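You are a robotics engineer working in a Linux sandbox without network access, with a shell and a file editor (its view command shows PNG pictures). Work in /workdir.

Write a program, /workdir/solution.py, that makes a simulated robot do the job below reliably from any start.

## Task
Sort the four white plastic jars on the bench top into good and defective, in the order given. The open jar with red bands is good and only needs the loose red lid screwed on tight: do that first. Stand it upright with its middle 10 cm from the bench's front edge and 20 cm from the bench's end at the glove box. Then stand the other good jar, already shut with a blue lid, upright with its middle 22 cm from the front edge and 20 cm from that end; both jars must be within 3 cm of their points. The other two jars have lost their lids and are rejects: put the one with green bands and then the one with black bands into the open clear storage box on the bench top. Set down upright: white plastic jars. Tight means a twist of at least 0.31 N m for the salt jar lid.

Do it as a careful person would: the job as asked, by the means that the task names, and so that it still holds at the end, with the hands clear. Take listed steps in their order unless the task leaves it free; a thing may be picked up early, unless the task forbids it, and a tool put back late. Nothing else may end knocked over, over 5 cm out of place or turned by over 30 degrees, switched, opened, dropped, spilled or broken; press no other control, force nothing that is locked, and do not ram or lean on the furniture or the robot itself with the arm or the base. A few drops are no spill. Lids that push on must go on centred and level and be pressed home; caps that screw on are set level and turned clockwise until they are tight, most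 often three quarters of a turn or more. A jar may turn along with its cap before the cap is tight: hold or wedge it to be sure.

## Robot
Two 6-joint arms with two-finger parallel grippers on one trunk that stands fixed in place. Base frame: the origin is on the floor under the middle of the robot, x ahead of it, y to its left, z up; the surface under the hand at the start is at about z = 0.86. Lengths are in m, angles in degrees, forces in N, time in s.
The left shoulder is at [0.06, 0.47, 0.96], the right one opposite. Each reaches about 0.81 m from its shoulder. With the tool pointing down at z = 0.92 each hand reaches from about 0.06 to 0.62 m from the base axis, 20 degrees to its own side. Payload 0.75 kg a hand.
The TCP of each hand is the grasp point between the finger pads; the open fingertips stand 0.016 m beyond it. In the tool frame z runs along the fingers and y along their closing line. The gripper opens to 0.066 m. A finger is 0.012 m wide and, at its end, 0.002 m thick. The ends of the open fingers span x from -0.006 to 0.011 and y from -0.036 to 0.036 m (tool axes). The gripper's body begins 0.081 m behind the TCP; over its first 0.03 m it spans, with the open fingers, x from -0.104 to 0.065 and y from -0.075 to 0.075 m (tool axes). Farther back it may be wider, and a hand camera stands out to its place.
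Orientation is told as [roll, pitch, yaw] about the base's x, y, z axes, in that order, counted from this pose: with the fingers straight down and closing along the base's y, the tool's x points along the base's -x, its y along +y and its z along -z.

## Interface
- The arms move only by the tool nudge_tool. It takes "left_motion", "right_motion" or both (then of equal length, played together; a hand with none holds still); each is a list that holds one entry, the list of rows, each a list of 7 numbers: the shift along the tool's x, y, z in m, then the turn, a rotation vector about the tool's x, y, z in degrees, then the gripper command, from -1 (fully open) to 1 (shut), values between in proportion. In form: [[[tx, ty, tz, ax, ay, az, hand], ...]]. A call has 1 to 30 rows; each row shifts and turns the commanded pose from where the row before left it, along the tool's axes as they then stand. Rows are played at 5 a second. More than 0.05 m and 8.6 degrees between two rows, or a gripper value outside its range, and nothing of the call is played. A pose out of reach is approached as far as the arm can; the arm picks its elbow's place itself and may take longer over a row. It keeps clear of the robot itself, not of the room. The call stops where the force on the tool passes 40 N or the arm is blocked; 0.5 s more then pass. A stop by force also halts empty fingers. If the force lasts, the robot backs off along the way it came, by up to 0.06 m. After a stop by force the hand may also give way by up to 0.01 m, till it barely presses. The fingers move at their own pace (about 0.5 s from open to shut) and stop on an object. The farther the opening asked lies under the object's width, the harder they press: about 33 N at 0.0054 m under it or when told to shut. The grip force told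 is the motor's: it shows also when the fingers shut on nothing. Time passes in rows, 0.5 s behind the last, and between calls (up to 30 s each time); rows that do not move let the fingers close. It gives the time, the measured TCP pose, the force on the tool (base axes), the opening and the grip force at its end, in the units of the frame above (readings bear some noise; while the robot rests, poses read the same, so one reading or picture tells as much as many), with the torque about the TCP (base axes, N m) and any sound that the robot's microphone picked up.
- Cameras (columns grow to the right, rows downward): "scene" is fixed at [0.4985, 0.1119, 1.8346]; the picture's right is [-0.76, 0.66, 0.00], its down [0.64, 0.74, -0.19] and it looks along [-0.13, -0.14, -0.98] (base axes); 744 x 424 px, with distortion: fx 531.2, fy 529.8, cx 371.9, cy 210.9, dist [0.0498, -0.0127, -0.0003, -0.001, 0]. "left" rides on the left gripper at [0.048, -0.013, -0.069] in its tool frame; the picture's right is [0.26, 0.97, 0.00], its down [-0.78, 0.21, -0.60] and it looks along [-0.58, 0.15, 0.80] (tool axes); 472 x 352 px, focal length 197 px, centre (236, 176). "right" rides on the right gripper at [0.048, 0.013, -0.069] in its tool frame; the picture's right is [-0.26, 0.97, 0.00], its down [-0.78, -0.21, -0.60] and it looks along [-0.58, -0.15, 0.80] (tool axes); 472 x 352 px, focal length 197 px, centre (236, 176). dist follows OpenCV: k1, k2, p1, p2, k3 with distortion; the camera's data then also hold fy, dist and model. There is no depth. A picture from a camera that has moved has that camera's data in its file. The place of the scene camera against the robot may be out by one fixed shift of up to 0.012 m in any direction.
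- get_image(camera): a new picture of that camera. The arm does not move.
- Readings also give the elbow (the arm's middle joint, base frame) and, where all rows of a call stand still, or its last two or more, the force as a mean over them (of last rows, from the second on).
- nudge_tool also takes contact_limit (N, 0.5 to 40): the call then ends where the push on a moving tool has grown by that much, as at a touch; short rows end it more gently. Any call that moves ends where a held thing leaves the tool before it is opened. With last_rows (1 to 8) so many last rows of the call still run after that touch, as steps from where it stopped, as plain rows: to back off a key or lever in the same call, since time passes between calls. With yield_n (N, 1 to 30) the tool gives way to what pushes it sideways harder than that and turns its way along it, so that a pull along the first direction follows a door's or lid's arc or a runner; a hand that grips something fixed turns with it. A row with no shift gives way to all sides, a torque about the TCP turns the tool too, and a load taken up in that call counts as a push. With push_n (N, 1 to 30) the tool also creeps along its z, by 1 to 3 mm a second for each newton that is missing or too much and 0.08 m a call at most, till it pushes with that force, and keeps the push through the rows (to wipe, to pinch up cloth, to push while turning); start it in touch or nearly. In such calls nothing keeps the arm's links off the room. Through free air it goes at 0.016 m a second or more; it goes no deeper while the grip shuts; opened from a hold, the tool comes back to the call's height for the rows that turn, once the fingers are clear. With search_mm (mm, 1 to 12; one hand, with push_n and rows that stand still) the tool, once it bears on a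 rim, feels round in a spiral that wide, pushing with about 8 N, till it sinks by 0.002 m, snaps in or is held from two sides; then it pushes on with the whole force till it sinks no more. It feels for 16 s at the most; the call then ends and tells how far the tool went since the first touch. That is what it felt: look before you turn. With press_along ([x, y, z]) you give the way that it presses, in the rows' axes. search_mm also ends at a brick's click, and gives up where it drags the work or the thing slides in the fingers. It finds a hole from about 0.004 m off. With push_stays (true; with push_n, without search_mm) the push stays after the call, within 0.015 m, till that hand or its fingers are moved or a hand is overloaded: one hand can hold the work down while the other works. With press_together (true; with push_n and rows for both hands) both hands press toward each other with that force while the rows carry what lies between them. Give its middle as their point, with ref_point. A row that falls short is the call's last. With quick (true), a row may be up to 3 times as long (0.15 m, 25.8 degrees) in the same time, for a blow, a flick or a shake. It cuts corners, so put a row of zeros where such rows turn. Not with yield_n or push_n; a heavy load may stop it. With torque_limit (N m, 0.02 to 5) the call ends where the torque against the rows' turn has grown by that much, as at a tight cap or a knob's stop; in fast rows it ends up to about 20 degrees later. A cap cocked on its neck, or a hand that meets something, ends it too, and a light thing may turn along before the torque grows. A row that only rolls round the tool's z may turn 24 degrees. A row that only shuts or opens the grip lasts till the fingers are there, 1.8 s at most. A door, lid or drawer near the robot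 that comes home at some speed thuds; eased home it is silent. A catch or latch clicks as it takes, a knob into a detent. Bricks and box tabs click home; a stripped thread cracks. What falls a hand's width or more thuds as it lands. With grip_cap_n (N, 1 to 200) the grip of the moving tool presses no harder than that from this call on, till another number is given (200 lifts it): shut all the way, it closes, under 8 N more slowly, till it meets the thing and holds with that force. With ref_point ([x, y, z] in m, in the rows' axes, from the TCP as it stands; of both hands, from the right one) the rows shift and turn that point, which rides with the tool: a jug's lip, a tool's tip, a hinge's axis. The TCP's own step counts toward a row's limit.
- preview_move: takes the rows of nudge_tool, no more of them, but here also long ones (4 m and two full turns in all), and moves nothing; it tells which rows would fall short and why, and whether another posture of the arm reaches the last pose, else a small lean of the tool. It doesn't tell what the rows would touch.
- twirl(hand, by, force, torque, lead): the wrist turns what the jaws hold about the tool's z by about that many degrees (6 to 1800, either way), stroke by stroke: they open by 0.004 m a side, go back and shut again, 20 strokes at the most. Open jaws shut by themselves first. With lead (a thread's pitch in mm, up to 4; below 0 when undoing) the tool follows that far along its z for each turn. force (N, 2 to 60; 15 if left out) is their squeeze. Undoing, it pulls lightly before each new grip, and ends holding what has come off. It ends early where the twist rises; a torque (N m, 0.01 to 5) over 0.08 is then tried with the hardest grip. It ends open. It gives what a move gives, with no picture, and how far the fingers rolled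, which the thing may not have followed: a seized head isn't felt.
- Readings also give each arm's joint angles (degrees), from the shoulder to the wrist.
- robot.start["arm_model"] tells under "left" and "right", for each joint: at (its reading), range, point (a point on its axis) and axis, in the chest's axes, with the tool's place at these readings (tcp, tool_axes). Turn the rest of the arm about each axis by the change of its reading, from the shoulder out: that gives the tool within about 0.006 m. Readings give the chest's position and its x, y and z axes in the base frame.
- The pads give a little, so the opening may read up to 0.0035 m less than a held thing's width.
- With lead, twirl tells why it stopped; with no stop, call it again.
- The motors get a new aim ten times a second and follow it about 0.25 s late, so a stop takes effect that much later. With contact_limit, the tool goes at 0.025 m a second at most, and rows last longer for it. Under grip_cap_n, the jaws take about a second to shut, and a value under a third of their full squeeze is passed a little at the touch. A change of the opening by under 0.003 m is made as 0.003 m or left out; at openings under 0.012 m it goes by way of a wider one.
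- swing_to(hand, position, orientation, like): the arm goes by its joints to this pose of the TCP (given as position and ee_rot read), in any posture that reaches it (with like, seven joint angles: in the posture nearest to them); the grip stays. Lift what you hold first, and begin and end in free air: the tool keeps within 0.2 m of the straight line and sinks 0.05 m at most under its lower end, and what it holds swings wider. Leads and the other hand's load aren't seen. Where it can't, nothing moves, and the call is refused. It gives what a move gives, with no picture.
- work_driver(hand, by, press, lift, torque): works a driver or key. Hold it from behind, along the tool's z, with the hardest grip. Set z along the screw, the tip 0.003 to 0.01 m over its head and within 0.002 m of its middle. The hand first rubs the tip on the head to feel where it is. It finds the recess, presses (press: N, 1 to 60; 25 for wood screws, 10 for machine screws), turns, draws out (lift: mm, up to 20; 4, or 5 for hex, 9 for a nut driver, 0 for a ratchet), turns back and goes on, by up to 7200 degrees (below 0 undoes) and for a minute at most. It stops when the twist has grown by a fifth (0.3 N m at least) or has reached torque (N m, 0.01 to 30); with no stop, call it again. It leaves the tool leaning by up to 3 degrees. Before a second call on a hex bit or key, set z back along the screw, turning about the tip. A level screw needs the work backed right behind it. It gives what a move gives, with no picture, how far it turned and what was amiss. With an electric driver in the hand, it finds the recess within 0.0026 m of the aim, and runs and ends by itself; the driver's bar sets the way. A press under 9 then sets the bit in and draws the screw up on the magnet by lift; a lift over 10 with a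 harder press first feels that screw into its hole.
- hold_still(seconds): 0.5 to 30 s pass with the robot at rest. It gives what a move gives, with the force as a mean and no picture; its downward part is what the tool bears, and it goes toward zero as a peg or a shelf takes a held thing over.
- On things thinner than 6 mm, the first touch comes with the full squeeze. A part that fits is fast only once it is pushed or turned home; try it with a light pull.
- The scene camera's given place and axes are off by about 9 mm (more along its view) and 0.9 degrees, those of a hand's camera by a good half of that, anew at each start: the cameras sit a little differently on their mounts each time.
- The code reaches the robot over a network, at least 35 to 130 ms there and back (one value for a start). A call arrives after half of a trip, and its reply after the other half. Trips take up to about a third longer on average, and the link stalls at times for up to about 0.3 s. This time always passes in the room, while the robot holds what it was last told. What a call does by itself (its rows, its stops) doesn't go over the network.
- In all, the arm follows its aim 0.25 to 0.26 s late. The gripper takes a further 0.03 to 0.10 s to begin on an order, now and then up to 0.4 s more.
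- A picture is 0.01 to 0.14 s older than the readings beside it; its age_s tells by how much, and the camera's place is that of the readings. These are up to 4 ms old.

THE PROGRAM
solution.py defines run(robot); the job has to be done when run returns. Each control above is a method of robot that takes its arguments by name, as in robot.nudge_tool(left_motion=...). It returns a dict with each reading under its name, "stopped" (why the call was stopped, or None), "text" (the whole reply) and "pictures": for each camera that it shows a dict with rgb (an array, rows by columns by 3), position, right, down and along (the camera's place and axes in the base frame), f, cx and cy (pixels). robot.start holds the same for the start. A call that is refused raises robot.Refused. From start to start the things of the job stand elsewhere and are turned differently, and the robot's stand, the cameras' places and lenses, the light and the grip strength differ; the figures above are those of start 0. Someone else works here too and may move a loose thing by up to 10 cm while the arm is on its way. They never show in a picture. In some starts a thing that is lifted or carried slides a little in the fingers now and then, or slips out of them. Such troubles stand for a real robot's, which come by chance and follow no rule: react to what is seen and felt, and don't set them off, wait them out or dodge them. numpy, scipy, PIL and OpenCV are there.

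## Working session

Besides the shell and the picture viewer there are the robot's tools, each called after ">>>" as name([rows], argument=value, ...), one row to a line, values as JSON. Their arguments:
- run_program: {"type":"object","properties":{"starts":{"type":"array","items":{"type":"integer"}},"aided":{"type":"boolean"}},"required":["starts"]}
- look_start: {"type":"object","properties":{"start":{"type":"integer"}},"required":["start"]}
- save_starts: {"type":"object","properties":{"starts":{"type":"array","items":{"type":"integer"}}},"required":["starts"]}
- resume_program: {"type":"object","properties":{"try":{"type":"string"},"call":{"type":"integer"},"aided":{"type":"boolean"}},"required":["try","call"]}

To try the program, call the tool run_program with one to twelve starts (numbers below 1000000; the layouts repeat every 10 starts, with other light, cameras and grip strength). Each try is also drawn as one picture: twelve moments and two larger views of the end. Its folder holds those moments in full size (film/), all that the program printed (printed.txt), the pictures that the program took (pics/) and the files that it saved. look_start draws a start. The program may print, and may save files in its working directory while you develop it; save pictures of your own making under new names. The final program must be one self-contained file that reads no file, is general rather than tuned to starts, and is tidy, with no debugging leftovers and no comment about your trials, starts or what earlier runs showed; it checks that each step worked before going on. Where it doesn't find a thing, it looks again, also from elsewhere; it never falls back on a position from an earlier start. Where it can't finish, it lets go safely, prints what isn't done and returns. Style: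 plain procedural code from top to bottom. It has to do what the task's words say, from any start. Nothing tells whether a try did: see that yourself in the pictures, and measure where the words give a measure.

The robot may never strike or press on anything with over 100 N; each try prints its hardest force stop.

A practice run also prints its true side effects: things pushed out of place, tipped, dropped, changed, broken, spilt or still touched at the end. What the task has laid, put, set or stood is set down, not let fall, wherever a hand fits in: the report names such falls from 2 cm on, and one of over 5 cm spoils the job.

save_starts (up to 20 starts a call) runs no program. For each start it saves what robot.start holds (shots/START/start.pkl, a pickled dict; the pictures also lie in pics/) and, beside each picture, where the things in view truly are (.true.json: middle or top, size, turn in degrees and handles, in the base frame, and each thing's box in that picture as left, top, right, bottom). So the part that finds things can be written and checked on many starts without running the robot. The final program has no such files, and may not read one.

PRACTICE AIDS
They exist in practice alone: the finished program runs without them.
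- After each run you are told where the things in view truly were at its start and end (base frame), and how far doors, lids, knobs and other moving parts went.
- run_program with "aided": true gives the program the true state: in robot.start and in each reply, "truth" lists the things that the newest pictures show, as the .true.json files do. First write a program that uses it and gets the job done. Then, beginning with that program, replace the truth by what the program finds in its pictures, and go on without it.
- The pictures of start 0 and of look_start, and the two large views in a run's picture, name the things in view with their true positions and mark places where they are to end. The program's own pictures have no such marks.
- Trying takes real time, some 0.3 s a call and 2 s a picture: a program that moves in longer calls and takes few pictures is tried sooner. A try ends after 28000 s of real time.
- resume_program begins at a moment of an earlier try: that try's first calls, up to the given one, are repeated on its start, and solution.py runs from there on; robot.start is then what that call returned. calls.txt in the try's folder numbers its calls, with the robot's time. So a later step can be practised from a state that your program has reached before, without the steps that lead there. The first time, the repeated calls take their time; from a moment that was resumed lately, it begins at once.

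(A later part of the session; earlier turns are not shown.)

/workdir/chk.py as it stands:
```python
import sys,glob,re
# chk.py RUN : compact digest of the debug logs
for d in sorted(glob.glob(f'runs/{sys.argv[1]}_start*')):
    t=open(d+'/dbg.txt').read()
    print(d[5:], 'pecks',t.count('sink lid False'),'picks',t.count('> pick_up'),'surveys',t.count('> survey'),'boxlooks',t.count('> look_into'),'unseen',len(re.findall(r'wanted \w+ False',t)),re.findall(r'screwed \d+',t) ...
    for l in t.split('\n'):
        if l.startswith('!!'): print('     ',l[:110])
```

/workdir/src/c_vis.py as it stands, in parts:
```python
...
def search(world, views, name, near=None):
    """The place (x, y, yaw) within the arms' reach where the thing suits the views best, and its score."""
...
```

>>> run_program(starts=[116,117,118,119,120,121,122,123,124,125])

```text
start 116: the program ran to its end; ended at 473 s after 429 calls; force stops 0; side effects: none; picture: runs/016_start116/film.png
truly, at the start (base frame, m): salt jar middle [0.465, -0.029, 0.906], turned 161.0 degrees; front strip of the bench top [0.52, -0.6, 0.86], turned -90.0 degrees; alumina jar middle [0.654, -0.064, 0.906], turned 149.0 degrees; zirconia jar middle [0.683, -0.2, 0.906], turned -48.0 degrees; top storage box middle [0.501, -0.414, 0.911], turned -53.0 degrees; carbon black jar middle [0.49, -0.224, 0.906], turned -174.0 degrees; salt jar lid middle [0.44, -0.117, 0.868], turned -90.0 degrees; near right rubber glove sleeve middle [0.274, 0.879, 1.167], turned to 0.0 degrees (shut 0.0, open 10.0); alumina jar lid middle [0.654, -0.064, 0.948], turned 149.0 degrees
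truly, at the end (base frame, m): salt jar middle [0.476, 0.251, 0.906], turned 161.0 degrees; front strip of the bench top [0.52, -0.6, 0.86], turned -90.0 degrees; alumina jar middle [0.596, 0.25, 0.906], turned 159.0 degrees; zirconia jar middle [0.542, -0.386, 0.91], turned -118.0 degrees; top storage box middle [0.501, -0.414, 0.911], turned -53.0 degrees; carbon black jar middle [0.468, -0.444, 0.91], turned 154.0 degrees; salt jar lid middle [0.476, 0.251, 0.949], turned 20.0 degrees
truly, parts that move: near right rubber glove sleeve turns from 0 (shut) to 10 (open) degrees: 0 at the start, 0 to 0 on the way, 0 at the end; airlock door clamp turns from 0 (shut) to 90 (open) degrees: -0 at the start, -0 to -0 on the way, -0 at the end; argon refill valve turns from 0 (shut) to 90 (open) degrees: -0 at the start, -0 to -0 on the way, -0 at the end; box lamp button slides from 0 (shut) to 2 (open) mm: -0 at the start, -0 to -0 on the way, -0 at the end; vacuum valve turns from 0 (shut) to 90 (open) degrees: -0 at the start, -0 to -0 on the way, -0 at the end; vacuum pump button slides from 0 (shut) to 2 (open) mm: -0 at the start, -0 to -0 on the way, -0 at the end; airlock door turns from 0 (shut) to 100 (open) degrees: 0 at the start, 0 to 0 on the way, 0 at the end; balance left door slides from 0 (shut) to 150 (open) mm: 0 at the start, 0 to 0 on the way, 0 at the end
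Trouble: the jar with black bands has been moved.
Done.

start 117: the program ran to its end; ended at 410 s after 379 calls; force stops 0; side effects: none; picture: runs/016_start117/film.png
truly, at the start (base frame, m): salt jar middle [0.431, 0.19, 0.906], turned 25.0 degrees; front strip of the bench top [0.37, -0.5, 0.86], turned -90.0 degrees; alumina jar middle [0.609, 0.154, 0.906], turned -14.0 degrees; zirconia jar middle [0.584, 0.044, 0.906], turned -127.0 degrees; top storage box middle [0.428, -0.154, 0.911], turned 80.0 degrees; carbon black jar middle [0.441, 0.022, 0.906], turned 106.0 degrees; salt jar lid middle [0.385, 0.11, 0.868], turned -90.0 degrees; airlock door clamp middle [0.643, 0.195, 1.1], turned to -0.0 degrees (shut 0.0, open 90.0); argon refill valve middle [0.633, 0.347, 1.025], turned to -0.0 degrees (shut 0.0, open 90.0); alumina jar lid middle [0.609, 0.154, 0.948], turned -14.0 degrees; teaspoon middle [0.54, -0.37, 0.867], turned -86.0 degrees; vacuum valve middle [0.633, 0.482, 1.025], turned to -0.0 degrees (shut 0.0, open 90.0); box lamp button middle [0.657, 0.347, 0.925], slid to -0.0 (shut 0.0, open 0.002); balance tare button middle [0.652, -0.4, 0.917], slid to -0.0 (shut 0.0, open 0.002); sponge middle [0.655, 0.29, 0.877]
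truly, at the end (base frame, m): salt jar middle [0.333, 0.347, 0.906], turned 25.0 degrees; alumina jar middle [0.454, 0.347, 0.906], turned 66.0 degrees; zirconia jar middle [0.476, -0.148, 0.91], turned -149.0 degrees; top storage box middle [0.428, -0.154, 0.911], turned 80.0 degrees; carbon black jar middle [0.384, -0.145, 0.91], turned 123.0 degrees; salt jar lid middle [0.333, 0.347, 0.949], turned 11.0 degrees; alumina jar lid middle [0.454, 0.347, 0.948], turned 66.0 degrees
truly, parts that move: airlock door clamp turns from 0 (shut) to 90 (open) degrees: -0 at the start, -0 to -0 on the way, -0 at the end; argon refill valve turns from 0 (shut) to 90 (open) degrees: -0 at the start, -0 to -0 on the way, -0 at the end; vacuum valve turns from 0 (shut) to 90 (open) degrees: -0 at the start, -0 to -0 on the way, -0 at the end; box lamp button slides from 0 (shut) to 2 (open) mm: -0 at the start, -0 to -0 on the way, -0 at the end; balance tare button slides from 0 (shut) to 2 (open) mm: -0 at the start, -0 to -0 on the way, -0 at the end; vacuum pump button slides from 0 (shut) to 2 (open) mm: -0 at the start, -0 to -0 on the way, -0 at the end; airlock door turns from 0 (shut) to 100 (open) degrees: 0 at the start, 0 to 0 on the way, 0 at the end; balance left door slides from 0 (shut) to 150 (open) mm: 0 at the start, 0 to 0 on the way, 0 at the end
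Trouble: the jar with green bands has been moved.
Done.

start 118: the program ran to its end; ended at 477 s after 402 calls; force stops 0; side effects: none; picture: runs/016_start118/film.png
truly, at the start (base frame, m): salt jar middle [0.42, 0.195, 0.906], turned 80.0 degrees; front strip of the bench top [0.37, -0.5, 0.86], turned -90.0 degrees; alumina jar middle [0.592, 0.177, 0.906], turned 118.0 degrees; zirconia jar middle [0.625, 0.019, 0.906], turned -156.0 degrees; top storage box middle [0.355, -0.239, 0.911], turned -3.0 degrees; carbon black jar middle [0.443, 0.008, 0.906], turned -99.0 degrees; salt jar lid middle [0.376, 0.11, 0.868], turned -90.0 degrees; airlock door clamp middle [0.643, 0.195, 1.1], turned to -0.0 degrees (shut 0.0, open 90.0); argon refill valve middle [0.633, 0.347, 1.025], turned to -0.0 degrees (shut 0.0, open 90.0); alumina jar lid middle [0.592, 0.177, 0.948], turned 118.0 degrees; teaspoon middle [0.54, -0.37, 0.867], turned -86.0 degrees; vacuum valve middle [0.633, 0.482, 1.025], turned to -0.0 degrees (shut 0.0, open 90.0); box lamp button middle [0.657, 0.347, 0.925], slid to -0.0 (shut 0.0, open 0.002); balance tare button middle [0.652, -0.4, 0.917], slid to -0.0 (shut 0.0, open 0.002); sponge middle [0.646, 0.29, 0.877]
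truly, at the end (base frame, m): salt jar middle [0.331, 0.347, 0.906], turned 80.0 degrees; front strip of the bench top [0.37, -0.5, 0.86], turned -90.0 degrees; alumina jar middle [0.452, 0.347, 0.906], turned 178.0 degrees; zirconia jar middle [0.371, -0.193, 0.91], turned 166.0 degrees; top storage box middle [0.355, -0.239, 0.911], turned -3.0 degrees; carbon black jar middle [0.354, -0.284, 0.91], turned -144.0 degrees; salt jar lid middle [0.331, 0.347, 0.949], turned -6.0 degrees; alumina jar lid middle [0.452, 0.347, 0.948], turned 178.0 degrees
truly, parts that move: airlock door clamp turns from 0 (shut) to 90 (open) degrees: -0 at the start, -0 to -0 on the way, -0 at the end; argon refill valve turns from 0 (shut) to 90 (open) degrees: -0 at the start, -0 to -0 on the way, -0 at the end; vacuum valve turns from 0 (shut) to 90 (open) degrees: -0 at the start, -0 to -0 on the way, -0 at the end; box lamp button slides from 0 (shut) to 2 (open) mm: -0 at the start, -0 to -0 on the way, -0 at the end; balance tare button slides from 0 (shut) to 2 (open) mm: -0 at the start, -0 to -0 on the way, -0 at the end; vacuum pump button slides from 0 (shut) to 2 (open) mm: -0 at the start, -0 to -0 on the way, -0 at the end; airlock door turns from 0 (shut) to 100 (open) degrees: 0 at the start, 0 to 0 on the way, 0 at the end; balance left door slides from 0 (shut) to 150 (open) mm: 0 at the start, 0 to 0 on the way, 0 at the end
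Lost sight of the jar with green bands.
Done.

start 119: the program ran to its end; ended at 358 s after 305 calls; force stops 0; side effects: none; picture: runs/016_start119/film.png
truly, at the start (base frame, m): salt jar middle [0.344, 0.125, 0.906], turned 82.0 degrees; front strip of the bench top [0.37, -0.5, 0.86], turned -90.0 degrees; alumina jar middle [0.522, 0.091, 0.906], turned -101.0 degrees; zirconia jar middle [0.519, -0.036, 0.906], turned 43.0 degrees; top storage box middle [0.367, -0.199, 0.911], turned -80.0 degrees; carbon black jar middle [0.35, -0.029, 0.906], turned -8.0 degrees; salt jar lid middle [0.29, 0.044, 0.868], turned -90.0 degrees; alumina jar lid middle [0.522, 0.091, 0.948], turned -101.0 degrees; airlock door clamp middle [0.643, 0.195, 1.1], turned to -0.0 degrees (shut 0.0, open 90.0); sponge middle [0.56, 0.224, 0.876]; argon refill valve middle [0.633, 0.347, 1.025], turned to -0.0 degrees (shut 0.0, open 90.0); marker pen middle [0.55, 0.384, 0.869], turned -82.0 degrees; box lamp button middle [0.657, 0.347, 0.925], slid to -0.0 (shut 0.0, open 0.002)
truly, at the end (base frame, m): salt jar middle [0.332, 0.348, 0.906], turned 78.0 degrees; front strip of the bench top [0.37, -0.5, 0.86], turned -90.0 degrees; alumina jar middle [0.452, 0.349, 0.906], turned -121.0 degrees; zirconia jar middle [0.41, -0.176, 0.91], turned 83.0 degrees; top storage box middle [0.367, -0.199, 0.911], turned -80.0 degrees; carbon black jar middle [0.321, -0.207, 0.91], turned -6.0 degrees; salt jar lid middle [0.332, 0.348, 0.949], turned 8.0 degrees; alumina jar lid middle [0.452, 0.349, 0.948], turned -121.0 degrees
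truly, parts that move: airlock door clamp turns from 0 (shut) to 90 (open) degrees: -0 at the start, -0 to -0 on the way, -0 at the end; argon refill valve turns from 0 (shut) to 90 (open) degrees: -0 at the start, -0 to -0 on the way, -0 at the end; box lamp button slides from 0 (shut) to 2 (open) mm: -0 at the start, -0 to -0 on the way, -0 at the end; vacuum valve turns from 0 (shut) to 90 (open) degrees: -0 at the start, -0 to -0 on the way, -0 at the end; vacuum pump button slides from 0 (shut) to 2 (open) mm: -0 at the start, -0 to -0 on the way, -0 at the end; balance tare button slides from 0 (shut) to 2 (open) mm: -0 at the start, -0 to -0 on the way, -0 at the end; airlock door turns from 0 (shut) to 100 (open) degrees: 0 at the start, 0 to 0 on the way, 0 at the end; balance left door slides from 0 (shut) to 150 (open) mm: 0 at the start, 0 to 0 on the way, 0 at the end
Done.

start 120: the program ran to its end; ended at 505 s after 470 calls; force stops 0; side effects: none; picture: runs/016_start120/film.png
truly, at the start (base frame, m): salt jar middle [0.401, 0.108, 0.906], turned 127.0 degrees; front strip of the bench top [0.42, -0.6, 0.86], turned -90.0 degrees; alumina jar middle [0.581, 0.082, 0.906], turned -171.0 degrees; zirconia jar middle [0.599, -0.058, 0.906], turned -111.0 degrees; top storage box middle [0.454, -0.302, 0.911], turned 176.0 degrees; carbon black jar middle [0.427, -0.072, 0.906], turned 33.0 degrees; salt jar lid middle [0.375, 0.01, 0.868], turned -90.0 degrees; alumina jar lid middle [0.581, 0.082, 0.948], turned -171.0 degrees
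truly, at the end (base frame, m): salt jar middle [0.381, 0.246, 0.906], turned 127.0 degrees; front strip of the bench top [0.42, -0.6, 0.86], turned -90.0 degrees; alumina jar middle [0.499, 0.247, 0.906], turned -122.0 degrees; zirconia jar middle [0.467, -0.347, 0.91], turned 180.0 degrees; top storage box middle [0.454, -0.302, 0.911], turned 176.0 degrees; carbon black jar middle [0.444, -0.254, 0.91], turned -19.0 degrees; salt jar lid middle [0.381, 0.246, 0.949], turned 8.0 degrees; alumina jar lid middle [0.499, 0.247, 0.948], turned -122.0 degrees
truly, parts that move: airlock door clamp turns from 0 (shut) to 90 (open) degrees: -0 at the start, -0 to -0 on the way, -0 at the end; argon refill valve turns from 0 (shut) to 90 (open) degrees: -0 at the start, -0 to -0 on the way, -0 at the end; box lamp button slides from 0 (shut) to 2 (open) mm: -0 at the start, -0 to -0 on the way, -0 at the end; vacuum valve turns from 0 (shut) to 90 (open) degrees: -0 at the start, -0 to -0 on the way, -0 at the end; airlock door turns from 0 (shut) to 100 (open) degrees: 0 at the start, 0 to 0 on the way, 0 at the end; vacuum pump button slides from 0 (shut) to 2 (open) mm: -0 at the start, -0 to -0 on the way, -0 at the end; balance tare button slides from 0 (shut) to 2 (open) mm: -0 at the start, -0 to -0 on the way, -0 at the end; balance left door slides from 0 (shut) to 150 (open) mm: 0 at the start, 0 to 0 on the way, 0 at the end
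Done.

start 121: the program ran to its end; ended at 425 s after 370 calls; force stops 0; side effects: none; picture: runs/016_start121/film.png
truly, at the start (base frame, m): salt jar middle [0.316, 0.092, 0.906], turned -176.0 degrees; front strip of the bench top [0.37, -0.5, 0.86], turned -90.0 degrees; alumina jar middle [0.515, 0.073, 0.906], turned -114.0 degrees; zirconia jar middle [0.513, -0.062, 0.906], turned -71.0 degrees; top storage box middle [0.342, -0.296, 0.911], turned 24.0 degrees; carbon black jar middle [0.355, -0.083, 0.906], turned -105.0 degrees; alumina jar lid middle [0.515, 0.073, 0.948], turned -114.0 degrees; salt jar lid middle [0.29, 0.0, 0.868], turned -90.0 degrees; airlock door clamp middle [0.643, 0.195, 1.1], turned to -0.0 degrees (shut 0.0, open 90.0); sponge middle [0.56, 0.18, 0.876]; teaspoon middle [0.54, -0.37, 0.867], turned -86.0 degrees; argon refill valve middle [0.633, 0.347, 1.025], turned to -0.0 degrees (shut 0.0, open 90.0); marker pen middle [0.55, 0.34, 0.869], turned -82.0 degrees; balance tare button middle [0.652, -0.4, 0.917], slid to -0.0 (shut 0.0, open 0.002)
truly, at the end (base frame, m): salt jar middle [0.331, 0.344, 0.906], turned -176.0 degrees; front strip of the bench top [0.37, -0.5, 0.86], turned -90.0 degrees; alumina jar middle [0.453, 0.345, 0.906], turned -114.0 degrees; zirconia jar middle [0.361, -0.327, 0.91], turned -101.0 degrees; top storage box middle [0.342, -0.296, 0.911], turned 24.0 degrees; carbon black jar middle [0.312, -0.226, 0.91], turned -101.0 degrees; salt jar lid middle [0.331, 0.344, 0.949], turned 11.0 degrees; alumina jar lid middle [0.453, 0.345, 0.948], turned -114.0 degrees
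truly, parts that move: airlock door clamp turns from 0 (shut) to 90 (open) degrees: -0 at the start, -0 to -0 on the way, -0 at the end; argon refill valve turns from 0 (shut) to 90 (open) degrees: -0 at the start, -0 to -0 on the way, -0 at the end; balance tare button slides from 0 (shut) to 2 (open) mm: -0 at the start, -0 to -0 on the way, -0 at the end; box lamp button slides from 0 (shut) to 2 (open) mm: -0 at the start, -0 to -0 on the way, -0 at the end; vacuum valve turns from 0 (shut) to 90 (open) degrees: -0 at the start, -0 to -0 on the way, -0 at the end; vacuum pump button slides from 0 (shut) to 2 (open) mm: -0 at the start, -0 to -0 on the way, -0 at the end; airlock door turns from 0 (shut) to 100 (open) degrees: 0 at the start, 0 to 0 on the way, 0 at the end; balance left door slides from 0 (shut) to 150 (open) mm: 0 at the start, 0 to 0 on the way, 0 at the end
The jar with black bands has slipped out of the fingers.
Lost sight of the jar with black bands.
Done.

start 122: the program ran to its end; ended at 463 s after 457 calls; force stops 0; side effects: none; picture: runs/016_start122/film.png
truly, at the start (base frame, m): salt jar middle [0.38, 0.015, 0.906], turned -90.0 degrees; front strip of the bench top [0.42, -0.6, 0.86], turned -90.0 degrees; alumina jar middle [0.552, -0.022, 0.906], turned 55.0 degrees; zirconia jar middle [0.538, -0.147, 0.906], turned -94.0 degrees; top storage box middle [0.412, -0.4, 0.911], turned 9.0 degrees; carbon black jar middle [0.396, -0.16, 0.906], turned 7.0 degrees; salt jar lid middle [0.34, -0.065, 0.868], turned -90.0 degrees; alumina jar lid middle [0.552, -0.022, 0.948], turned 55.0 degrees; airlock door clamp middle [0.693, 0.095, 1.1], turned to -0.0 degrees (shut 0.0, open 90.0); sponge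 middle [0.61, 0.115, 0.876]
truly, at the end (base frame, m): salt jar middle [0.382, 0.247, 0.906], turned -89.0 degrees; alumina jar middle [0.501, 0.247, 0.906], turned 56.0 degrees; zirconia jar middle [0.421, -0.354, 0.91], turned -94.0 degrees; top storage box middle [0.412, -0.4, 0.911], turned 9.0 degrees; carbon black jar middle [0.406, -0.445, 0.91], turned 7.0 degrees; salt jar lid middle [0.382, 0.247, 0.949], turned 51.0 degrees; alumina jar lid middle [0.501, 0.247, 0.948], turned 56.0 degrees
truly, parts that move: airlock door clamp turns from 0 (shut) to 90 (open) degrees: -0 at the start, -0 to -0 on the way, -0 at the end; argon refill valve turns from 0 (shut) to 90 (open) degrees: -0 at the start, -0 to -0 on the way, -0 at the end; box lamp button slides from 0 (shut) to 2 (open) mm: -0 at the start, -0 to -0 on the way, -0 at the end; vacuum valve turns from 0 (shut) to 90 (open) degrees: -0 at the start, -0 to -0 on the way, -0 at the end; vacuum pump button slides from 0 (shut) to 2 (open) mm: -0 at the start, -0 to -0 on the way, -0 at the end; airlock door turns from 0 (shut) to 100 (open) degrees: 0 at the start, 0 to 0 on the way, 0 at the end; balance tare button slides from 0 (shut) to 2 (open) mm: -0 at the start, -0 to -0 on the way, -0 at the end; balance left door slides from 0 (shut) to 150 (open) mm: 0 at the start, 0 to 0 on the way, 0 at the end
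Done.

start 123: the program ran to its end; ended at 364 s after 339 calls; force stops 0; side effects: none; picture: runs/016_start123/film.png
truly, at the start (base frame, m): salt jar middle [0.385, 0.126, 0.906], turned 118.0 degrees; front strip of the bench top [0.42, -0.55, 0.86], turned -90.0 degrees; alumina jar middle [0.541, 0.096, 0.906], turned -33.0 degrees; zirconia jar middle [0.537, -0.053, 0.906], turned -177.0 degrees; top storage box middle [0.396, -0.299, 0.911], turned 109.0 degrees; carbon black jar middle [0.382, -0.084, 0.906], turned -130.0 degrees; salt jar lid middle [0.34, 0.027, 0.868], turned -90.0 degrees; alumina jar lid middle [0.541, 0.096, 0.948], turned -33.0 degrees; teaspoon middle [0.59, -0.42, 0.867], turned -86.0 degrees; airlock door clamp middle [0.693, 0.145, 1.1], turned to -0.0 degrees (shut 0.0, open 90.0)
truly, at the end (base frame, m): salt jar middle [0.383, 0.299, 0.906], turned 119.0 degrees; front strip of the bench top [0.42, -0.55, 0.86], turned -90.0 degrees; alumina jar middle [0.504, 0.299, 0.906], turned -33.0 degrees; zirconia jar middle [0.471, -0.289, 0.91], turned 160.0 degrees; top storage box middle [0.396, -0.299, 0.911], turned 109.0 degrees; carbon black jar middle [0.35, -0.297, 0.91], turned -131.0 degrees; salt jar lid middle [0.383, 0.299, 0.949], turned 11.0 degrees; alumina jar lid middle [0.504, 0.299, 0.948], turned -33.0 degrees
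truly, parts that move: airlock door clamp turns from 0 (shut) to 90 (open) degrees: -0 at the start, -0 to -0 on the way, -0 at the end; argon refill valve turns from 0 (shut) to 90 (open) degrees: -0 at the start, -0 to -0 on the way, -0 at the end; box lamp button slides from 0 (shut) to 2 (open) mm: -0 at the start, -0 to -0 on the way, -0 at the end; vacuum valve turns from 0 (shut) to 90 (open) degrees: -0 at the start, -0 to -0 on the way, -0 at the end; vacuum pump button slides from 0 (shut) to 2 (open) mm: -0 at the start, -0 to -0 on the way, -0 at the end; airlock door turns from 0 (shut) to 100 (open) degrees: 0 at the start, 0 to 0 on the way, 0 at the end; balance tare button slides from 0 (shut) to 2 (open) mm: -0 at the start, -0 to -0 on the way, -0 at the end; balance left door slides from 0 (shut) to 150 (open) mm: 0 at the start, 0 to 0 on the way, 0 at the end
Done.

start 124: the program ran to its end; ended at 469 s after 460 calls; force stops 0; side effects: none; picture: runs/016_start124/film.png
truly, at the start (base frame, m): salt jar middle [0.348, 0.051, 0.906], turned -4.0 degrees; front strip of the bench top [0.37, -0.6, 0.86], turned -90.0 degrees; alumina jar middle [0.513, 0.028, 0.906], turned -12.0 degrees; zirconia jar middle [0.498, -0.108, 0.906], turned -78.0 degrees; top storage box middle [0.333, -0.363, 0.911], turned -144.0 degrees; carbon black jar middle [0.35, -0.146, 0.906], turned -90.0 degrees; salt jar lid middle [0.29, -0.046, 0.868], turned -90.0 degrees; alumina jar lid middle [0.513, 0.028, 0.948], turned -12.0 degrees; airlock door clamp middle [0.643, 0.095, 1.1], turned to -0.0 degrees (shut 0.0, open 90.0); sponge middle [0.56, 0.134, 0.876]; argon refill valve middle [0.633, 0.247, 1.025], turned to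 -0.0 degrees (shut 0.0, open 90.0); marker pen middle [0.55, 0.294, 0.869], turned -82.0 degrees
truly, at the end (base frame, m): salt jar middle [0.329, 0.247, 0.906], turned -4.0 degrees; front strip of the bench top [0.37, -0.6, 0.86], turned -90.0 degrees; alumina jar middle [0.449, 0.246, 0.906], turned 38.0 degrees; zirconia jar middle [0.374, -0.391, 0.91], turned -78.0 degrees; top storage box middle [0.333, -0.363, 0.911], turned -144.0 degrees; carbon black jar middle [0.309, -0.327, 0.91], turned -100.0 degrees; salt jar lid middle [0.329, 0.247, 0.949], turned 31.0 degrees; alumina jar lid middle [0.449, 0.246, 0.948], turned 38.0 degrees
truly, parts that move: airlock door clamp turns from 0 (shut) to 90 (open) degrees: -0 at the start, -0 to -0 on the way, -0 at the end; argon refill valve turns from 0 (shut) to 90 (open) degrees: -0 at the start, -0 to -0 on the way, -0 at the end; box lamp button slides from 0 (shut) to 2 (open) mm: -0 at the start, -0 to -0 on the way, -0 at the end; vacuum valve turns from 0 (shut) to 90 (open) degrees: -0 at the start, -0 to -0 on the way, -0 at the end; vacuum pump button slides from 0 (shut) to 2 (open) mm: -0 at the start, -0 to -0 on the way, -0 at the end; airlock door turns from 0 (shut) to 100 (open) degrees: 0 at the start, 0 to 0 on the way, 0 at the end; balance left door slides from 0 (shut) to 150 (open) mm: 0 at the start, 0 to 0 on the way, 0 at the end; balance tare button slides from 0 (shut) to 2 (open) mm: -0 at the start, -0 to -0 on the way, -0 at the end
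Done.

start 125: the program ran to its end; ended at 446 s after 418 calls; force stops 0; side effects: none; picture: runs/016_start125/film.png
truly, at the start (base frame, m): salt jar middle [0.395, 0.095, 0.906], turned 139.0 degrees; front strip of the bench top [0.37, -0.6, 0.86], turned -90.0 degrees; alumina jar middle [0.575, 0.072, 0.906], turned -127.0 degrees; zirconia jar middle [0.576, -0.071, 0.906], turned -153.0 degrees; top storage box middle [0.377, -0.314, 0.911], turned -24.0 degrees; carbon black jar middle [0.399, -0.092, 0.906], turned 127.0 degrees; salt jar lid middle [0.348, 0.01, 0.868], turned -90.0 degrees; alumina jar lid middle [0.575, 0.072, 0.948], turned -127.0 degrees; airlock door clamp middle [0.643, 0.095, 1.1], turned to -0.0 degrees (shut 0.0, open 90.0); argon refill valve middle [0.633, 0.247, 1.025], turned to -0.0 degrees (shut 0.0, open 90.0)
truly, at the end (base frame, m): salt jar middle [0.331, 0.25, 0.906], turned 138.0 degrees; front strip of the bench top [0.37, -0.6, 0.86], turned -90.0 degrees; alumina jar middle [0.45, 0.252, 0.906], turned -67.0 degrees; zirconia jar middle [0.409, -0.279, 0.91], turned 180.0 degrees; top storage box middle [0.377, -0.314, 0.911], turned -24.0 degrees; carbon black jar middle [0.359, -0.354, 0.91], turned 82.0 degrees; salt jar lid middle [0.331, 0.25, 0.949], turned 8.0 degrees; alumina jar lid middle [0.45, 0.252, 0.948], turned -67.0 degrees
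truly, parts that move: airlock door clamp turns from 0 (shut) to 90 (open) degrees: -0 at the start, -0 to -0 on the way, -0 at the end; argon refill valve turns from 0 (shut) to 90 (open) degrees: -0 at the start, -0 to -0 on the way, -0 at the end; box lamp button slides from 0 (shut) to 2 (open) mm: -0 at the start, -0 to -0 on the way, -0 at the end; vacuum valve turns from 0 (shut) to 90 (open) degrees: -0 at the start, -0 to -0 on the way, -0 at the end; vacuum pump button slides from 0 (shut) to 2 (open) mm: -0 at the start, -0 to -0 on the way, -0 at the end; airlock door turns from 0 (shut) to 100 (open) degrees: 0 at the start, 0 to 0 on the way, 0 at the end; balance tare button slides from 0 (shut) to 2 (open) mm: -0 at the start, -0 to -0 on the way, -0 at the end; balance left door slides from 0 (shut) to 150 (open) mm: 0 at the start, 0 to 0 on the way, 0 at the end
Trouble: the red lid is cocked.
Trouble: the jar with green bands has been moved.
Done.
```

```bash
cd /workdir; cp -r src tmp/src_v016; python3 chk.py 016; grep -E "roll |^> |^!!" runs/016_start125/dbg.txt | cut -c1-110 | head -50; grep -E "roll " runs/016_start118/dbg.txt | cut -c1-110
```

```text
016_start116 pecks 0 picks 9 surveys 1 boxlooks 0 unseen 0 ['screwed 259'] Tz ['0.58'] snd []
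      !! pick_up Trouble('the jar with black bands has been moved') 422.8s  r [ 479.9 -229.6 1028.7] q3 73 q6 55 F [
016_start117 pecks 3 picks 7 surveys 1 boxlooks 0 unseen 0 ['screwed 260'] Tz ['0.56'] snd []
      !! pick_up Trouble('the jar with green bands has been moved') 279.0s  l [ 553.1   59.6  981.4] q3 68 q6 -21 F 
016_start118 pecks 0 picks 7 surveys 2 boxlooks 0 unseen 1 ['screwed 277'] Tz ['0.61'] snd []
      !! pick_up Lost('green') 297.3s  l [ 578.7   72.2  982.0] q3 90 q6 -50 F [-11.4   7.2   4.6] T [ 35.0  10.0  2
016_start119 pecks 2 picks 5 surveys 1 boxlooks 0 unseen 0 ['screwed 262'] Tz ['0.57'] snd []
016_start120 pecks 11 picks 6 surveys 1 boxlooks 0 unseen 0 ['screwed 262'] Tz ['0.55'] snd []
016_start121 pecks 1 picks 6 surveys 2 boxlooks 0 unseen 0 ['screwed 258'] Tz ['0.58'] snd []
      !! pick_up Lost('black') 334.6s  r [361.6 -83.0 975.8] q3 70 q6 115 F [-1.4 -0.1 -9.0] T [ 23.0 -22.0  -2.0] o
016_start122 pecks 7 picks 7 surveys 1 boxlooks 0 unseen 0 ['screwed 260'] Tz ['0.58'] snd []
016_start123 pecks 2 picks 5 surveys 1 boxlooks 0 unseen 0 ['screwed 260'] Tz ['0.57'] snd []
016_start124 pecks 12 picks 5 surveys 1 boxlooks 0 unseen 0 ['screwed 259'] Tz ['0.56'] snd []
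016_start125 pecks 0 picks 7 surveys 1 boxlooks 0 unseen 0 ['screwed 261'] Tz ['0.58'] snd []
      !! tighten Trouble('the red lid is cocked') 135.2s  l [ 389.8   85.1  957.3] q3 65 q6 101 F [  8.9 -11.5   5.1
      !! pick_up Trouble('the jar with green bands has been moved') 314.0s  r [ 520.6 -100.2 1011.1] q3 78 q6 43 F [
> survey 0.0s []
> pick_up 43.2s ('lid', 'left', 15, 1, 10)
> put_down 61.1s ['mouth']
> seat_lid 68.5s [array([ 391.2,   85.4,  943.0])]
> back_off 79.7s ['left']
> tighten 84.1s []
    roll 30 q6 94 [ 390.3   85.1  957.8] Tz -0.06 open 48.8 True
    roll 1 q6 95 [ 390.4   85.0  957.7] Tz 0.13 open 48.8 False
    roll 1 q6 96 [ 390.4   85.0  957.6] Tz 0.24 open 48.8 False
    roll 1 q6 96 [ 390.3   85.0  957.5] Tz 0.55 open 48.8 False
    roll 1 q6 98 [ 389.8   85.2  957.5] Tz 0.47 open 48.8 False
    roll 1 q6 99 [ 389.8   85.2  957.4] Tz 0.56 open 48.8 False
    roll 1 q6 101 [ 389.8   85.1  957.3] Tz 0.41 open 48.8 False
!! tighten Trouble('the red lid is cocked') 135.2s  l [ 389.8   85.1  957.3] q3 65 q6 101 F [  8.9 -11.5   5.1
> free_hands 135.2s []
> back_off 135.2s ['left']
> back_off 140.9s ['right']
> tighten 149.8s []
    roll 30 q6 129 [ 389.5   85.7  960.9] Tz 0.08 open 49.8 False
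    roll 12 q6 40 [ 389.6   85.1  961.3] Tz -0.06 open 65.8 False
    roll 30 q6 130 [ 389.4   84.8  959.8] Tz 0.11 open 48.7 False
    roll 12 q6 40 [ 389.6   84.6  958.7] Tz -0.03 open 65.8 False
    roll 30 q6 49 [ 389.6   85.2  962.8] Tz -0.11 open 49.8 True
    roll 1 q6 49 [ 389.6   85.2  962.8] Tz 0.22 open 49.8 False
    roll 1 q6 50 [ 389.6   85.2  962.8] Tz 0.33 open 49.8 False
    roll 1 q6 52 [ 389.7   85.1  962.7] Tz 0.38 open 49.8 False
    roll 1 q6 53 [ 389.7   85.1  962.7] Tz 0.42 open 49.8 False
    roll 1 q6 55 [ 389.6   85.1  962.7] Tz 0.48 open 49.8 False
    roll 1 q6 56 [ 389.6   85.1  962.7] Tz 0.49 open 49.8 False
    roll 1 q6 57 [ 389.5   85.2  962.7] Tz 0.50 open 49.8 False
    roll 1 q6 59 [ 389.6   85.2  962.7] Tz 0.54 open 49.8 False
    roll 1 q6 60 [ 389.5   85.2  962.7] Tz 0.58 open 49.8 False
> back_off 228.8s ['left']
> back_off 234.1s ['right']
> pick_up 238.1s ('salt', 'left', 15, 1, -50)
> put_down 255.1s [array([ 326.0,  240.0,  860.0])]
> back_off 269.3s ['left']
> pick_up 273.4s ('blue', 'left', 72, 1, 10)
> put_down 286.9s [array([ 446.0,  240.0,  860.0])]
> back_off 302.2s ['left']
> pick_up 306.2s ('green', 'right', 45, 1, 20)
!! pick_up Trouble('the jar with green bands has been moved') 314.0s  r [ 520.6 -100.2 1011.1] q3 78 q6 43 F [
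> free_hands 314.0s []
> pick_up 318.2s ('green', 'right', 60, 1, 20)
> put_down 340.7s [array([ 346.0,   20.0,  860.0])]
> back_off 357.9s ['right']
> pick_up 361.9s ('green', 'right', 30, 1, 20)
> put_down 377.9s ['box']
> back_off 397.2s ['right']
> pick_up 401.1s ('black', 'right', 15, 1, 40)
    roll 30 q6 -60 [ 421.7  192.7  961.2] Tz 0.12 open 49.0 False
    roll 12 q6 -150 [ 422.9  192.4  962.0] Tz -0.02 open 66.1 False
    roll 30 q6 -60 [ 421.8  193.9  960.7] Tz 0.07 open 49.6 False
    roll 12 q6 -150 [ 421.9  193.7  961.3] Tz -0.04 open 66.1 False
    roll 30 q6 -62 [ 421.4  192.4  960.5] Tz -0.05 open 49.0 True
    roll 1 q6 -62 [ 421.4  192.4  960.4] Tz 0.21 open 49.0 False
    roll 1 q6 -61 [ 421.4  192.4  960.3] Tz 0.32 open 49.0 False
    roll 1 q6 -60 [ 421.4  192.4  960.1] Tz 0.36 open 49.0 False
    roll 1 q6 -58 [ 421.3  192.5  960.1] Tz 0.44 open 49.0 False
    roll 1 q6 -57 [ 421.3  192.5  960.1] Tz 0.45 open 49.0 False
    roll 1 q6 -56 [ 421.3  192.5  960.0] Tz 0.48 open 49.0 False
    roll 1 q6 -54 [ 421.2  192.5  960.1] Tz 0.54 open 49.0 False
    roll 1 q6 -53 [ 421.2  192.6  960.1] Tz 0.61 open 49.0 False
```

View /workdir/runs/016_start125/film.png

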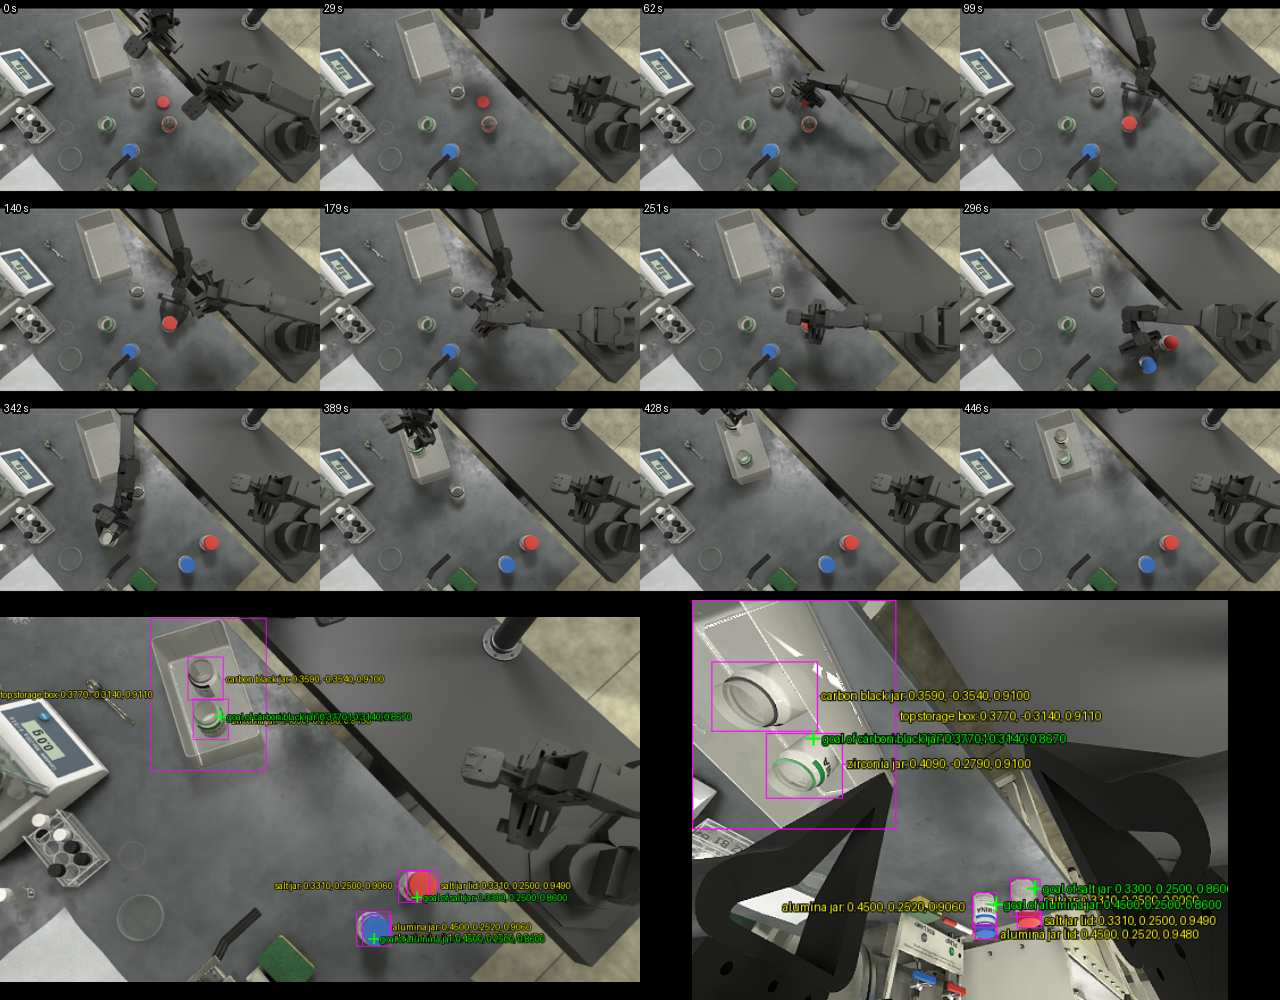

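```bash
cd /workdir && cat > an10.py <<'EOF'
import re,glob,sys,numpy as np
def nums(s): return np.array([float(x) for x in re.findall(r'-?\d+\.?\d*',s)])
np.set_printoptions(precision=1,suppress=True,floatmode='fixed',sign=' ')
for f in sorted(sum([glob.glob(f'runs/{r}_*/dbg.txt') for r in sys.argv[1:]],[])):
    out=[]; mouth=None; skip=False
    for l in open(f):
        if l.startswith('> pick_up') and "'lid'" in l: tag=l.split('(')[1].strip()
        if l.startswith('> seat_lid'): mouth=nums(l.split('array')[1]); out.append('|')
        m=re.search(r'sink lid (\w+) \[(.*?)\] -> \[(.*?)\] to \[(.*?)\]',l)
        if m and nums(m[4])[2]>946:
            a=nums(m[4])[:2]-mouth[:2]; s=a+nums(m[2])[:2]; e=a+nums(m[3])[:2]
            out.append('%s%s>%s'%('OK' if m[1]=='True' else '',str(s).replace(' ',',').replace(',,',',').replace('[,','['),str(e).replace(' ',',').replace(',,',',').replace('[,','[')))
    print(f[14:17],tag,' '.join(out))
EOF
python3 an10.py 016; grep -B8 "Lost('green')" runs/016_start118/dbg.txt | cut -c1-150; grep -A12 "^> seat_lid" runs/016_start124/dbg.txt | cut -c1-130 | head -14
```

```text
116 'lid', 'left', 15, 1, -60) | OK[-1.0,0.3]>[-1.1,0.2]
117 'lid', 'left', 0, 1, -90) | [0.0,0.2]>[1.3,-0.4] [1.3,0.3]>[2.0,-0.4] [-0.9,1.0]>[0.2,-2.4] OK[-0.2,-0.3]>[-0.0,-0.4]
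118 'lid', 'left', 0, 1, -90) | OK[-0.1,0.4]>[-1.2,0.4]
119 'lid', 'left', 0, 1, -80) | [-0.2,-0.3]>[-0.4,-2.0] [0.8,-0.7]>[1.0,0.0] OK[-1.2,0.7]>[-1.9,0.2]
120 'lid', 'left', 15, 1, -80) | [0.6,-0.2]>[2.0,-2.0] [1.1,0.5]>[2.1,-0.6] [-1.5,-0.0]>[1.0,-1.1] [1.3,-1.2]>[1.5,-1.8] [0.9,1.4]>[0.8,-0.8] [-1.5,-0.3]>[2.0,-2.0] | [0.2,-0.8]>[0.9,-1.8] [1.3,-0.2]>[2.2,-1.9] [-1.0,0.5]>[0.5,-1.3] [0.8,-1.3]>[1.6,-4.0] [0.4,0.8]>[0.2,-1.3] OK[-1.7,0.1]>[-1.5,-0.8]
121 'lid', 'left', 0, 1, -90) | [-0.1,0.0]>[2.0,-0.1] OK[1.9,-1.3]>[1.4,0.0]
122 'lid', 'right', 30, 1, 10) | [-0.2,0.4]>[1.6,2.3] [0.4,-0.2]>[1.4,1.4] [-1.7,1.7]>[-0.2,1.6] [-0.3,-1.3]>[0.4,-0.6] [0.2,0.2]>[-0.1,2.0] [-0.9,-0.4]>[0.0,1.1] | [1.1,-0.2]>[0.5,1.5] OK[1.7,0.4]>[2.0,1.6]
123 'lid', 'left', 0, 1, 100) | [1.4,-0.4]>[2.1,-1.5] [0.6,0.5]>[0.8,-0.5] OK[-0.6,0.2]>[-1.2,1.4]
124 'lid', 'left', 15, 1, -100) | [-1.0,-1.8]>[-0.6,-2.0] [0.1,0.0]>[1.1,-2.2] [-0.7,1.1]>[0.5,-0.4] [0.2,-0.5]>[1.4,-3.3] [-0.4,0.8]>[0.4,-0.9] [-1.2,-1.3]>[0.1,-2.5] | [-0.4,-0.3]>[0.5,-1.3] [1.0,-0.8]>[0.9,-2.4] [-1.1,1.2]>[1.3,-2.8] [0.8,-1.7]>[1.3,-2.1] [-0.8,1.7]>[0.1,-0.6] [-0.5,0.1]>[0.1,-1.2] | OK[0.4,0.5]>[-1.4,3.1]
125 'lid', 'left', 15, 1, 10) | OK[-0.2,-0.3]>[-0.6,0.2]
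   sink blue True [ 0.0 -0.6  7.2] -> [ 0.1 -0.5  2.4] to [ 452.0  344.0  858.0]
> back_off 279.2s ['left']
  v034 283.4s left  {'blue': 0.79, 'salt': 0.81}
   wanted blue True [ 452.8  344.4  860.0] change [ 0.8  1.0 -0.0] [-0.0 -0.0] 
> pick_up 283.4s ('green', 'left', 72, -1, -50)
  v035 297.3s left  {'green': 0.2}
   search green old 0.18 new 0.52 [ 627.2   18.0] [ 544.5   75.0] 
   wanted green False [ 627.2   18.0  860.0] change [ 0.0  0.0  0.0] [ 0.0  0.0] 
!! pick_up Lost('green') 297.3s  l [ 578.7   72.2  982.0] q3 90 q6 -50 F [-11.4   7.2   4.6] T [ 35.0  10.0  29.0] o 65.8 g 0
> seat_lid 77.2s [array([ 348.1,   52.4,  943.0])]
  settle left [ 1.4 -1.3  3.6] -> [-0.1 -0.8  0.3] 5.9s [-0.1  0.0 -0.1  0.1 -0.0 -0.1]
  settle left [-0.7 -1.7  5.3] -> [-0.7 -1.7  5.3] 0.0s [-0.1 -0.3 -0.4 -0.2  0.2 -0.2]
   sink lid False [-1.0 -1.8  9.2] -> [-0.6 -2.0  5.3] to [ 348.1   52.4  948.0]
  settle left [-0.9  0.6 -2.9] -> [-0.9  0.6 -2.9] 0.0s [-0.1  0.1  0.4  0.1 -0.2  0.2]
  settle left [-0.5  0.2 -1.7] -> [-0.3 -0.0 -0.7] 4.8s [-0.1  0.1  0.0  0.2  0.0  0.0]
  settle left [-0.1 -1.6  4.8] -> [-0.1 -1.6  4.8] 0.0s [-0.0 -0.2 -0.5 -0.3  0.3  0.1]
   sink lid False [-1.0  0.0  8.0] -> [-0.0 -2.2  4.8] to [ 349.2   52.4  948.0]
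  settle left [-0.0 -0.4 -0.3] -> [-0.0 -0.4 -0.3] 0.0s [-0.0  0.1 -0.2 -0.0  0.1  0.2]
  settle left [ 0.4 -0.3 -2.0] -> [-0.2  0.3  1.2] 5.9s [ 0.1 -0.1 -0.1 -0.2  0.2  0.5]
  settle left [ 2.3 -1.0  4.8] -> [ 2.3 -1.0  4.8] 0.0s [ 0.3 -0.5  0.0 -0.4 -0.7  0.6]
   sink lid False [ 0.2  0.5  9.6] -> [ 1.4 -1.0  5.0] to [ 347.2   53.0  948.0]
  settle left [ 0.9  1.6 -0.1] -> [ 0.9  1.6 -0.1] 0.0s [ 0.1 -0.2  0.3  0.2 -0.1 -0.0]
--
```

```bash
cd /workdir && for s in 120 122 124; do grep -E "^> seat_lid|wanted salt|held lid" runs/016_start$s/dbg.txt | cut -c1-125 | awk '/held lid/{f=1} f' | head -14; echo; done; grep -E "wanted salt|held lid|sink lid" runs/015_start111/dbg.txt | cut -c1-150 | head -20
```

```text
   held lid 1.00 [-1.2 -0.0 -5.4 -0.4  0.9  0.0] open 49.6 mid [ 386.0   14.8  892.8] tilt 1.1 
   held lid 1.00 [-1.2 -0.0 -5.4 -0.4  0.9  0.0] open 49.6 mid [ 411.6  112.4  996.6] tilt 0.3 
   wanted salt True [ 411.2  111.4  860.0] change [-0.1  0.2  0.0] [-0.0 -0.0] 
> seat_lid 77.5s [array([ 411.2,  111.4,  943.0])]
   held lid 1.00 [-1.2 -0.0 -5.4 -0.4  0.9  0.0] open 49.6 mid [ 409.9  111.4  988.8] tilt 0.3 
   held lid 1.00 [-1.2 -0.0 -5.4 -0.4  0.9  0.0] open 49.6 mid [ 410.3  111.4  987.6] tilt 0.4 
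   wanted salt True [ 411.8  110.3  860.0] change [ 0.6 -1.1  0.0] [-0.0 -0.0] 
> seat_lid 138.1s [array([ 411.8,  110.3,  943.0])]
   wanted salt True [ 410.8  109.1  860.0] change [ 0.2  0.3  0.0] [ 0.0 -0.0] 
   wanted salt True [ 411.3  109.6  860.0] change [ 0.5  0.5 -0.0] [ 0.0  0.0] 
   wanted salt True [ 410.9  109.6  860.0] change [-0.4  0.0  0.0] [-0.0  0.0] 
   wanted salt True [ 410.7  109.6  860.0] change [-0.2 -0.1 -0.0] [-0.0 -0.0] 
   wanted salt True [ 410.1  110.2  861.6] change [-0.6  0.6  1.6] [ 0.0 -0.2] 
   wanted salt True [ 410.2  110.0  862.3] change [ 0.1 -0.2  0.8] [-0.1 -0.4] 

   held lid 0.99 [ 1.9  0.1 -6.4  0.1 -0.9  0.0] open 49.1 mid [352.8 -64.7 888.9] tilt 0.9 
   held lid 0.89 [ 1.9  0.1 -6.4  0.1 -0.9  0.0] open 49.1 mid [ 353.8   44.8  990.7] tilt 0.1 
   wanted salt True [ 353.5   43.9  860.0] change [-0.4 -0.6 -0.0] [ 0.0  0.0] 
> seat_lid 103.8s [array([ 353.5,   43.9,  943.0])]
   held lid 0.91 [ 2.0  0.1 -6.4  0.1 -0.9  0.0] open 49.1 mid [ 352.8   44.6  990.1] tilt 0.1 
   held lid 0.92 [ 2.0  0.0 -6.5  0.1 -0.9  0.0] open 49.1 mid [ 352.9   43.7  991.2] tilt 0.0 
   wanted salt True [ 352.9   43.5  860.0] change [-0.4 -0.3 -0.0] [ 0.0  0.0] 
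> seat_lid 154.8s [array([ 352.9,   43.5,  943.0])]
   wanted salt True [ 355.2   45.0  860.0] change [-0.1 -0.8  0.0] [-0.0 -0.0] 
   wanted salt True [ 355.2   45.6  860.0] change [ 0.0  0.6 -0.0] [ 0.0  0.0] 
   wanted salt True [ 355.5   45.9  860.0] change [ 0.3  0.3  0.0] [-0.0 -0.0] 
   wanted salt True [ 355.3   45.4  860.0] change [-0.2 -0.5 -0.0] [-0.0  0.0] 
   wanted salt True [ 355.6   44.8  861.9] change [ 0.3 -0.6  1.9] [-0.1  0.2] 
   wanted salt True [ 355.7   45.2  861.9] change [ 0.1  0.4 -0.0] [ 0.1  0.3] 

   held lid 1.00 [-1.7 -0.0 -4.4 -0.2  0.5 -0.0] open 49.7 mid [290.7 -44.7 891.8] tilt 0.4 
   held lid 1.00 [-1.7 -0.0 -4.4 -0.2  0.5 -0.0] open 49.7 mid [ 350.0   51.8  996.0] tilt 0.1 
   wanted salt True [ 348.1   52.4  860.0] change [-0.2 -0.3  0.0] [-0.0 -0.0] 
> seat_lid 77.2s [array([ 348.1,   52.4,  943.0])]
   held lid 0.91 [-1.7 -0.0 -4.4 -0.2  0.5 -0.0] open 49.7 mid [ 347.9   52.6  990.1] tilt 0.1 
   held lid 0.90 [-1.7 -0.0 -4.4 -0.2  0.5 -0.0] open 49.7 mid [ 348.6   52.2  993.2] tilt 0.2 
   wanted salt True [ 348.3   51.9  860.0] change [ 0.1 -0.2  0.0] [-0.0 -0.0] 
> seat_lid 140.1s [array([ 348.3,   51.9,  943.0])]
   held lid 0.96 [-1.7 -0.0 -4.4 -0.2  0.5 -0.0] open 49.7 mid [ 348.7   53.9  991.1] tilt 0.2 
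   held lid 0.99 [-1.7 -0.0 -4.4 -0.2  0.5 -0.0] open 49.7 mid [ 348.6   51.6  990.8] tilt 0.3 
   wanted salt True [ 349.1   51.1  860.0] change [ 0.4 -0.4  0.0] [-0.0 -0.0] 
> seat_lid 197.4s [array([ 349.1,   51.1,  943.0])]
   wanted salt True [ 349.7   53.0  860.0] change [ 0.1  0.4  0.0] [ 0.0 -0.0] 
   wanted salt True [ 350.2   53.9  860.0] change [ 0.5  1.0 -0.0] [-0.0  0.0] 

   held lid 1.00 [-2.2 -0.1 -5.0  0.8 -0.7  0.0] open 48.6 mid [290.9  -9.5 887.1] tilt 1.1 TRUE [ 290.0    1.0  887.0] yaw -90 tilt 0.0
   held lid 0.91 [-2.2 -0.1 -5.0  0.7 -0.7 -0.0] open 48.6 mid [ 317.0   82.8  989.2] tilt 0.2 TRUE [ 314.0   93.0  989.0] yaw -90 tilt 1.0
   wanted salt True [ 317.5   82.2  860.0] change [-0.5  0.1  0.0] [-0.0 -0.0] TRUE [ 316.0   92.0  906.0] yaw -176 tilt 0.0
   sink lid False [-0.6 -0.6  7.6] -> [ 1.5 -1.1  5.2] to [ 317.5   82.2  948.0]
   sink lid False [ 0.3  0.7  8.0] -> [ 1.3 -0.5  5.2] to [ 318.6   82.2  948.0]
   sink lid False [-0.0 -0.4  8.6] -> [ 1.0 -0.7  5.3] to [ 316.6   82.9  948.0]
   sink lid False [-0.0  0.4  8.5] -> [ 1.3  0.3  5.3] to [ 317.8   81.2  948.0]
   sink lid False [-0.9  0.0  9.0] -> [-0.0  0.1  5.2] to [ 317.8   83.3  948.0]
   sink lid False [-0.7 -0.2  8.4] -> [ 0.3 -0.7  5.2] to [ 316.6   81.6  948.0]
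   held lid 0.95 [-2.2 -0.1 -5.0  0.7 -0.7 -0.0] open 48.6 mid [ 316.0   81.7  991.4] tilt 0.1 TRUE [ 313.0   92.0  991.0] yaw -90 tilt 1.0
   held lid 0.87 [-2.2 -0.1 -5.0  0.7 -0.7  0.0] open 48.6 mid [ 316.5   82.7  988.8] tilt 0.2 TRUE [ 314.0   93.0  989.0] yaw -90 tilt 1.0
   wanted salt True [ 317.5   82.0  860.0] change [ 0.1 -0.1  0.0] [-0.0 -0.0] TRUE [ 316.0   92.0  906.0] yaw -176 tilt 0.0
   sink lid False [-0.5  0.1  7.6] -> [ 2.4 -0.5  5.2] to [ 317.5   82.0  948.0]
   sink lid True [ 0.4 -1.1  9.5] -> [ 0.2 -1.4  1.4] to [ 318.6   82.0  948.0]
   sink lid True [ 0.2 -1.4  7.4] -> [-0.4 -0.6  1.7] to [ 318.6   82.0  942.0]
   wanted salt True [ 316.7   82.0  860.0] change [-1.4  0.6  0.0] [ 0.0  0.0] TRUE [ 315.0   92.0  906.0] yaw -176 tilt 0.0
   wanted salt True [ 316.0   81.7  860.0] change [-0.8 -0.3 -0.0] [ 0.0  0.0] TRUE [ 315.0   92.0  906.0] yaw -176 tilt 0.0
   wanted salt True [ 316.5   82.3  860.0] change [ 0.5  0.5  0.0] [-0.0  0.0] TRUE [ 315.0   92.0  906.0] yaw -176 tilt 0.0
   wanted salt True [ 316.2   82.1  860.0] change [-0.3 -0.2 -0.0] [-0.0  0.0] TRUE [ 315.0   92.0  906.0] yaw -176 tilt 0.0
   wanted salt True [ 316.5   82.8  861.5] change [ 0.3  0.7  1.5] [ 0.2 -0.1] TRUE [ 314.0   93.0  907.0] yaw -176 tilt 0.0
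```

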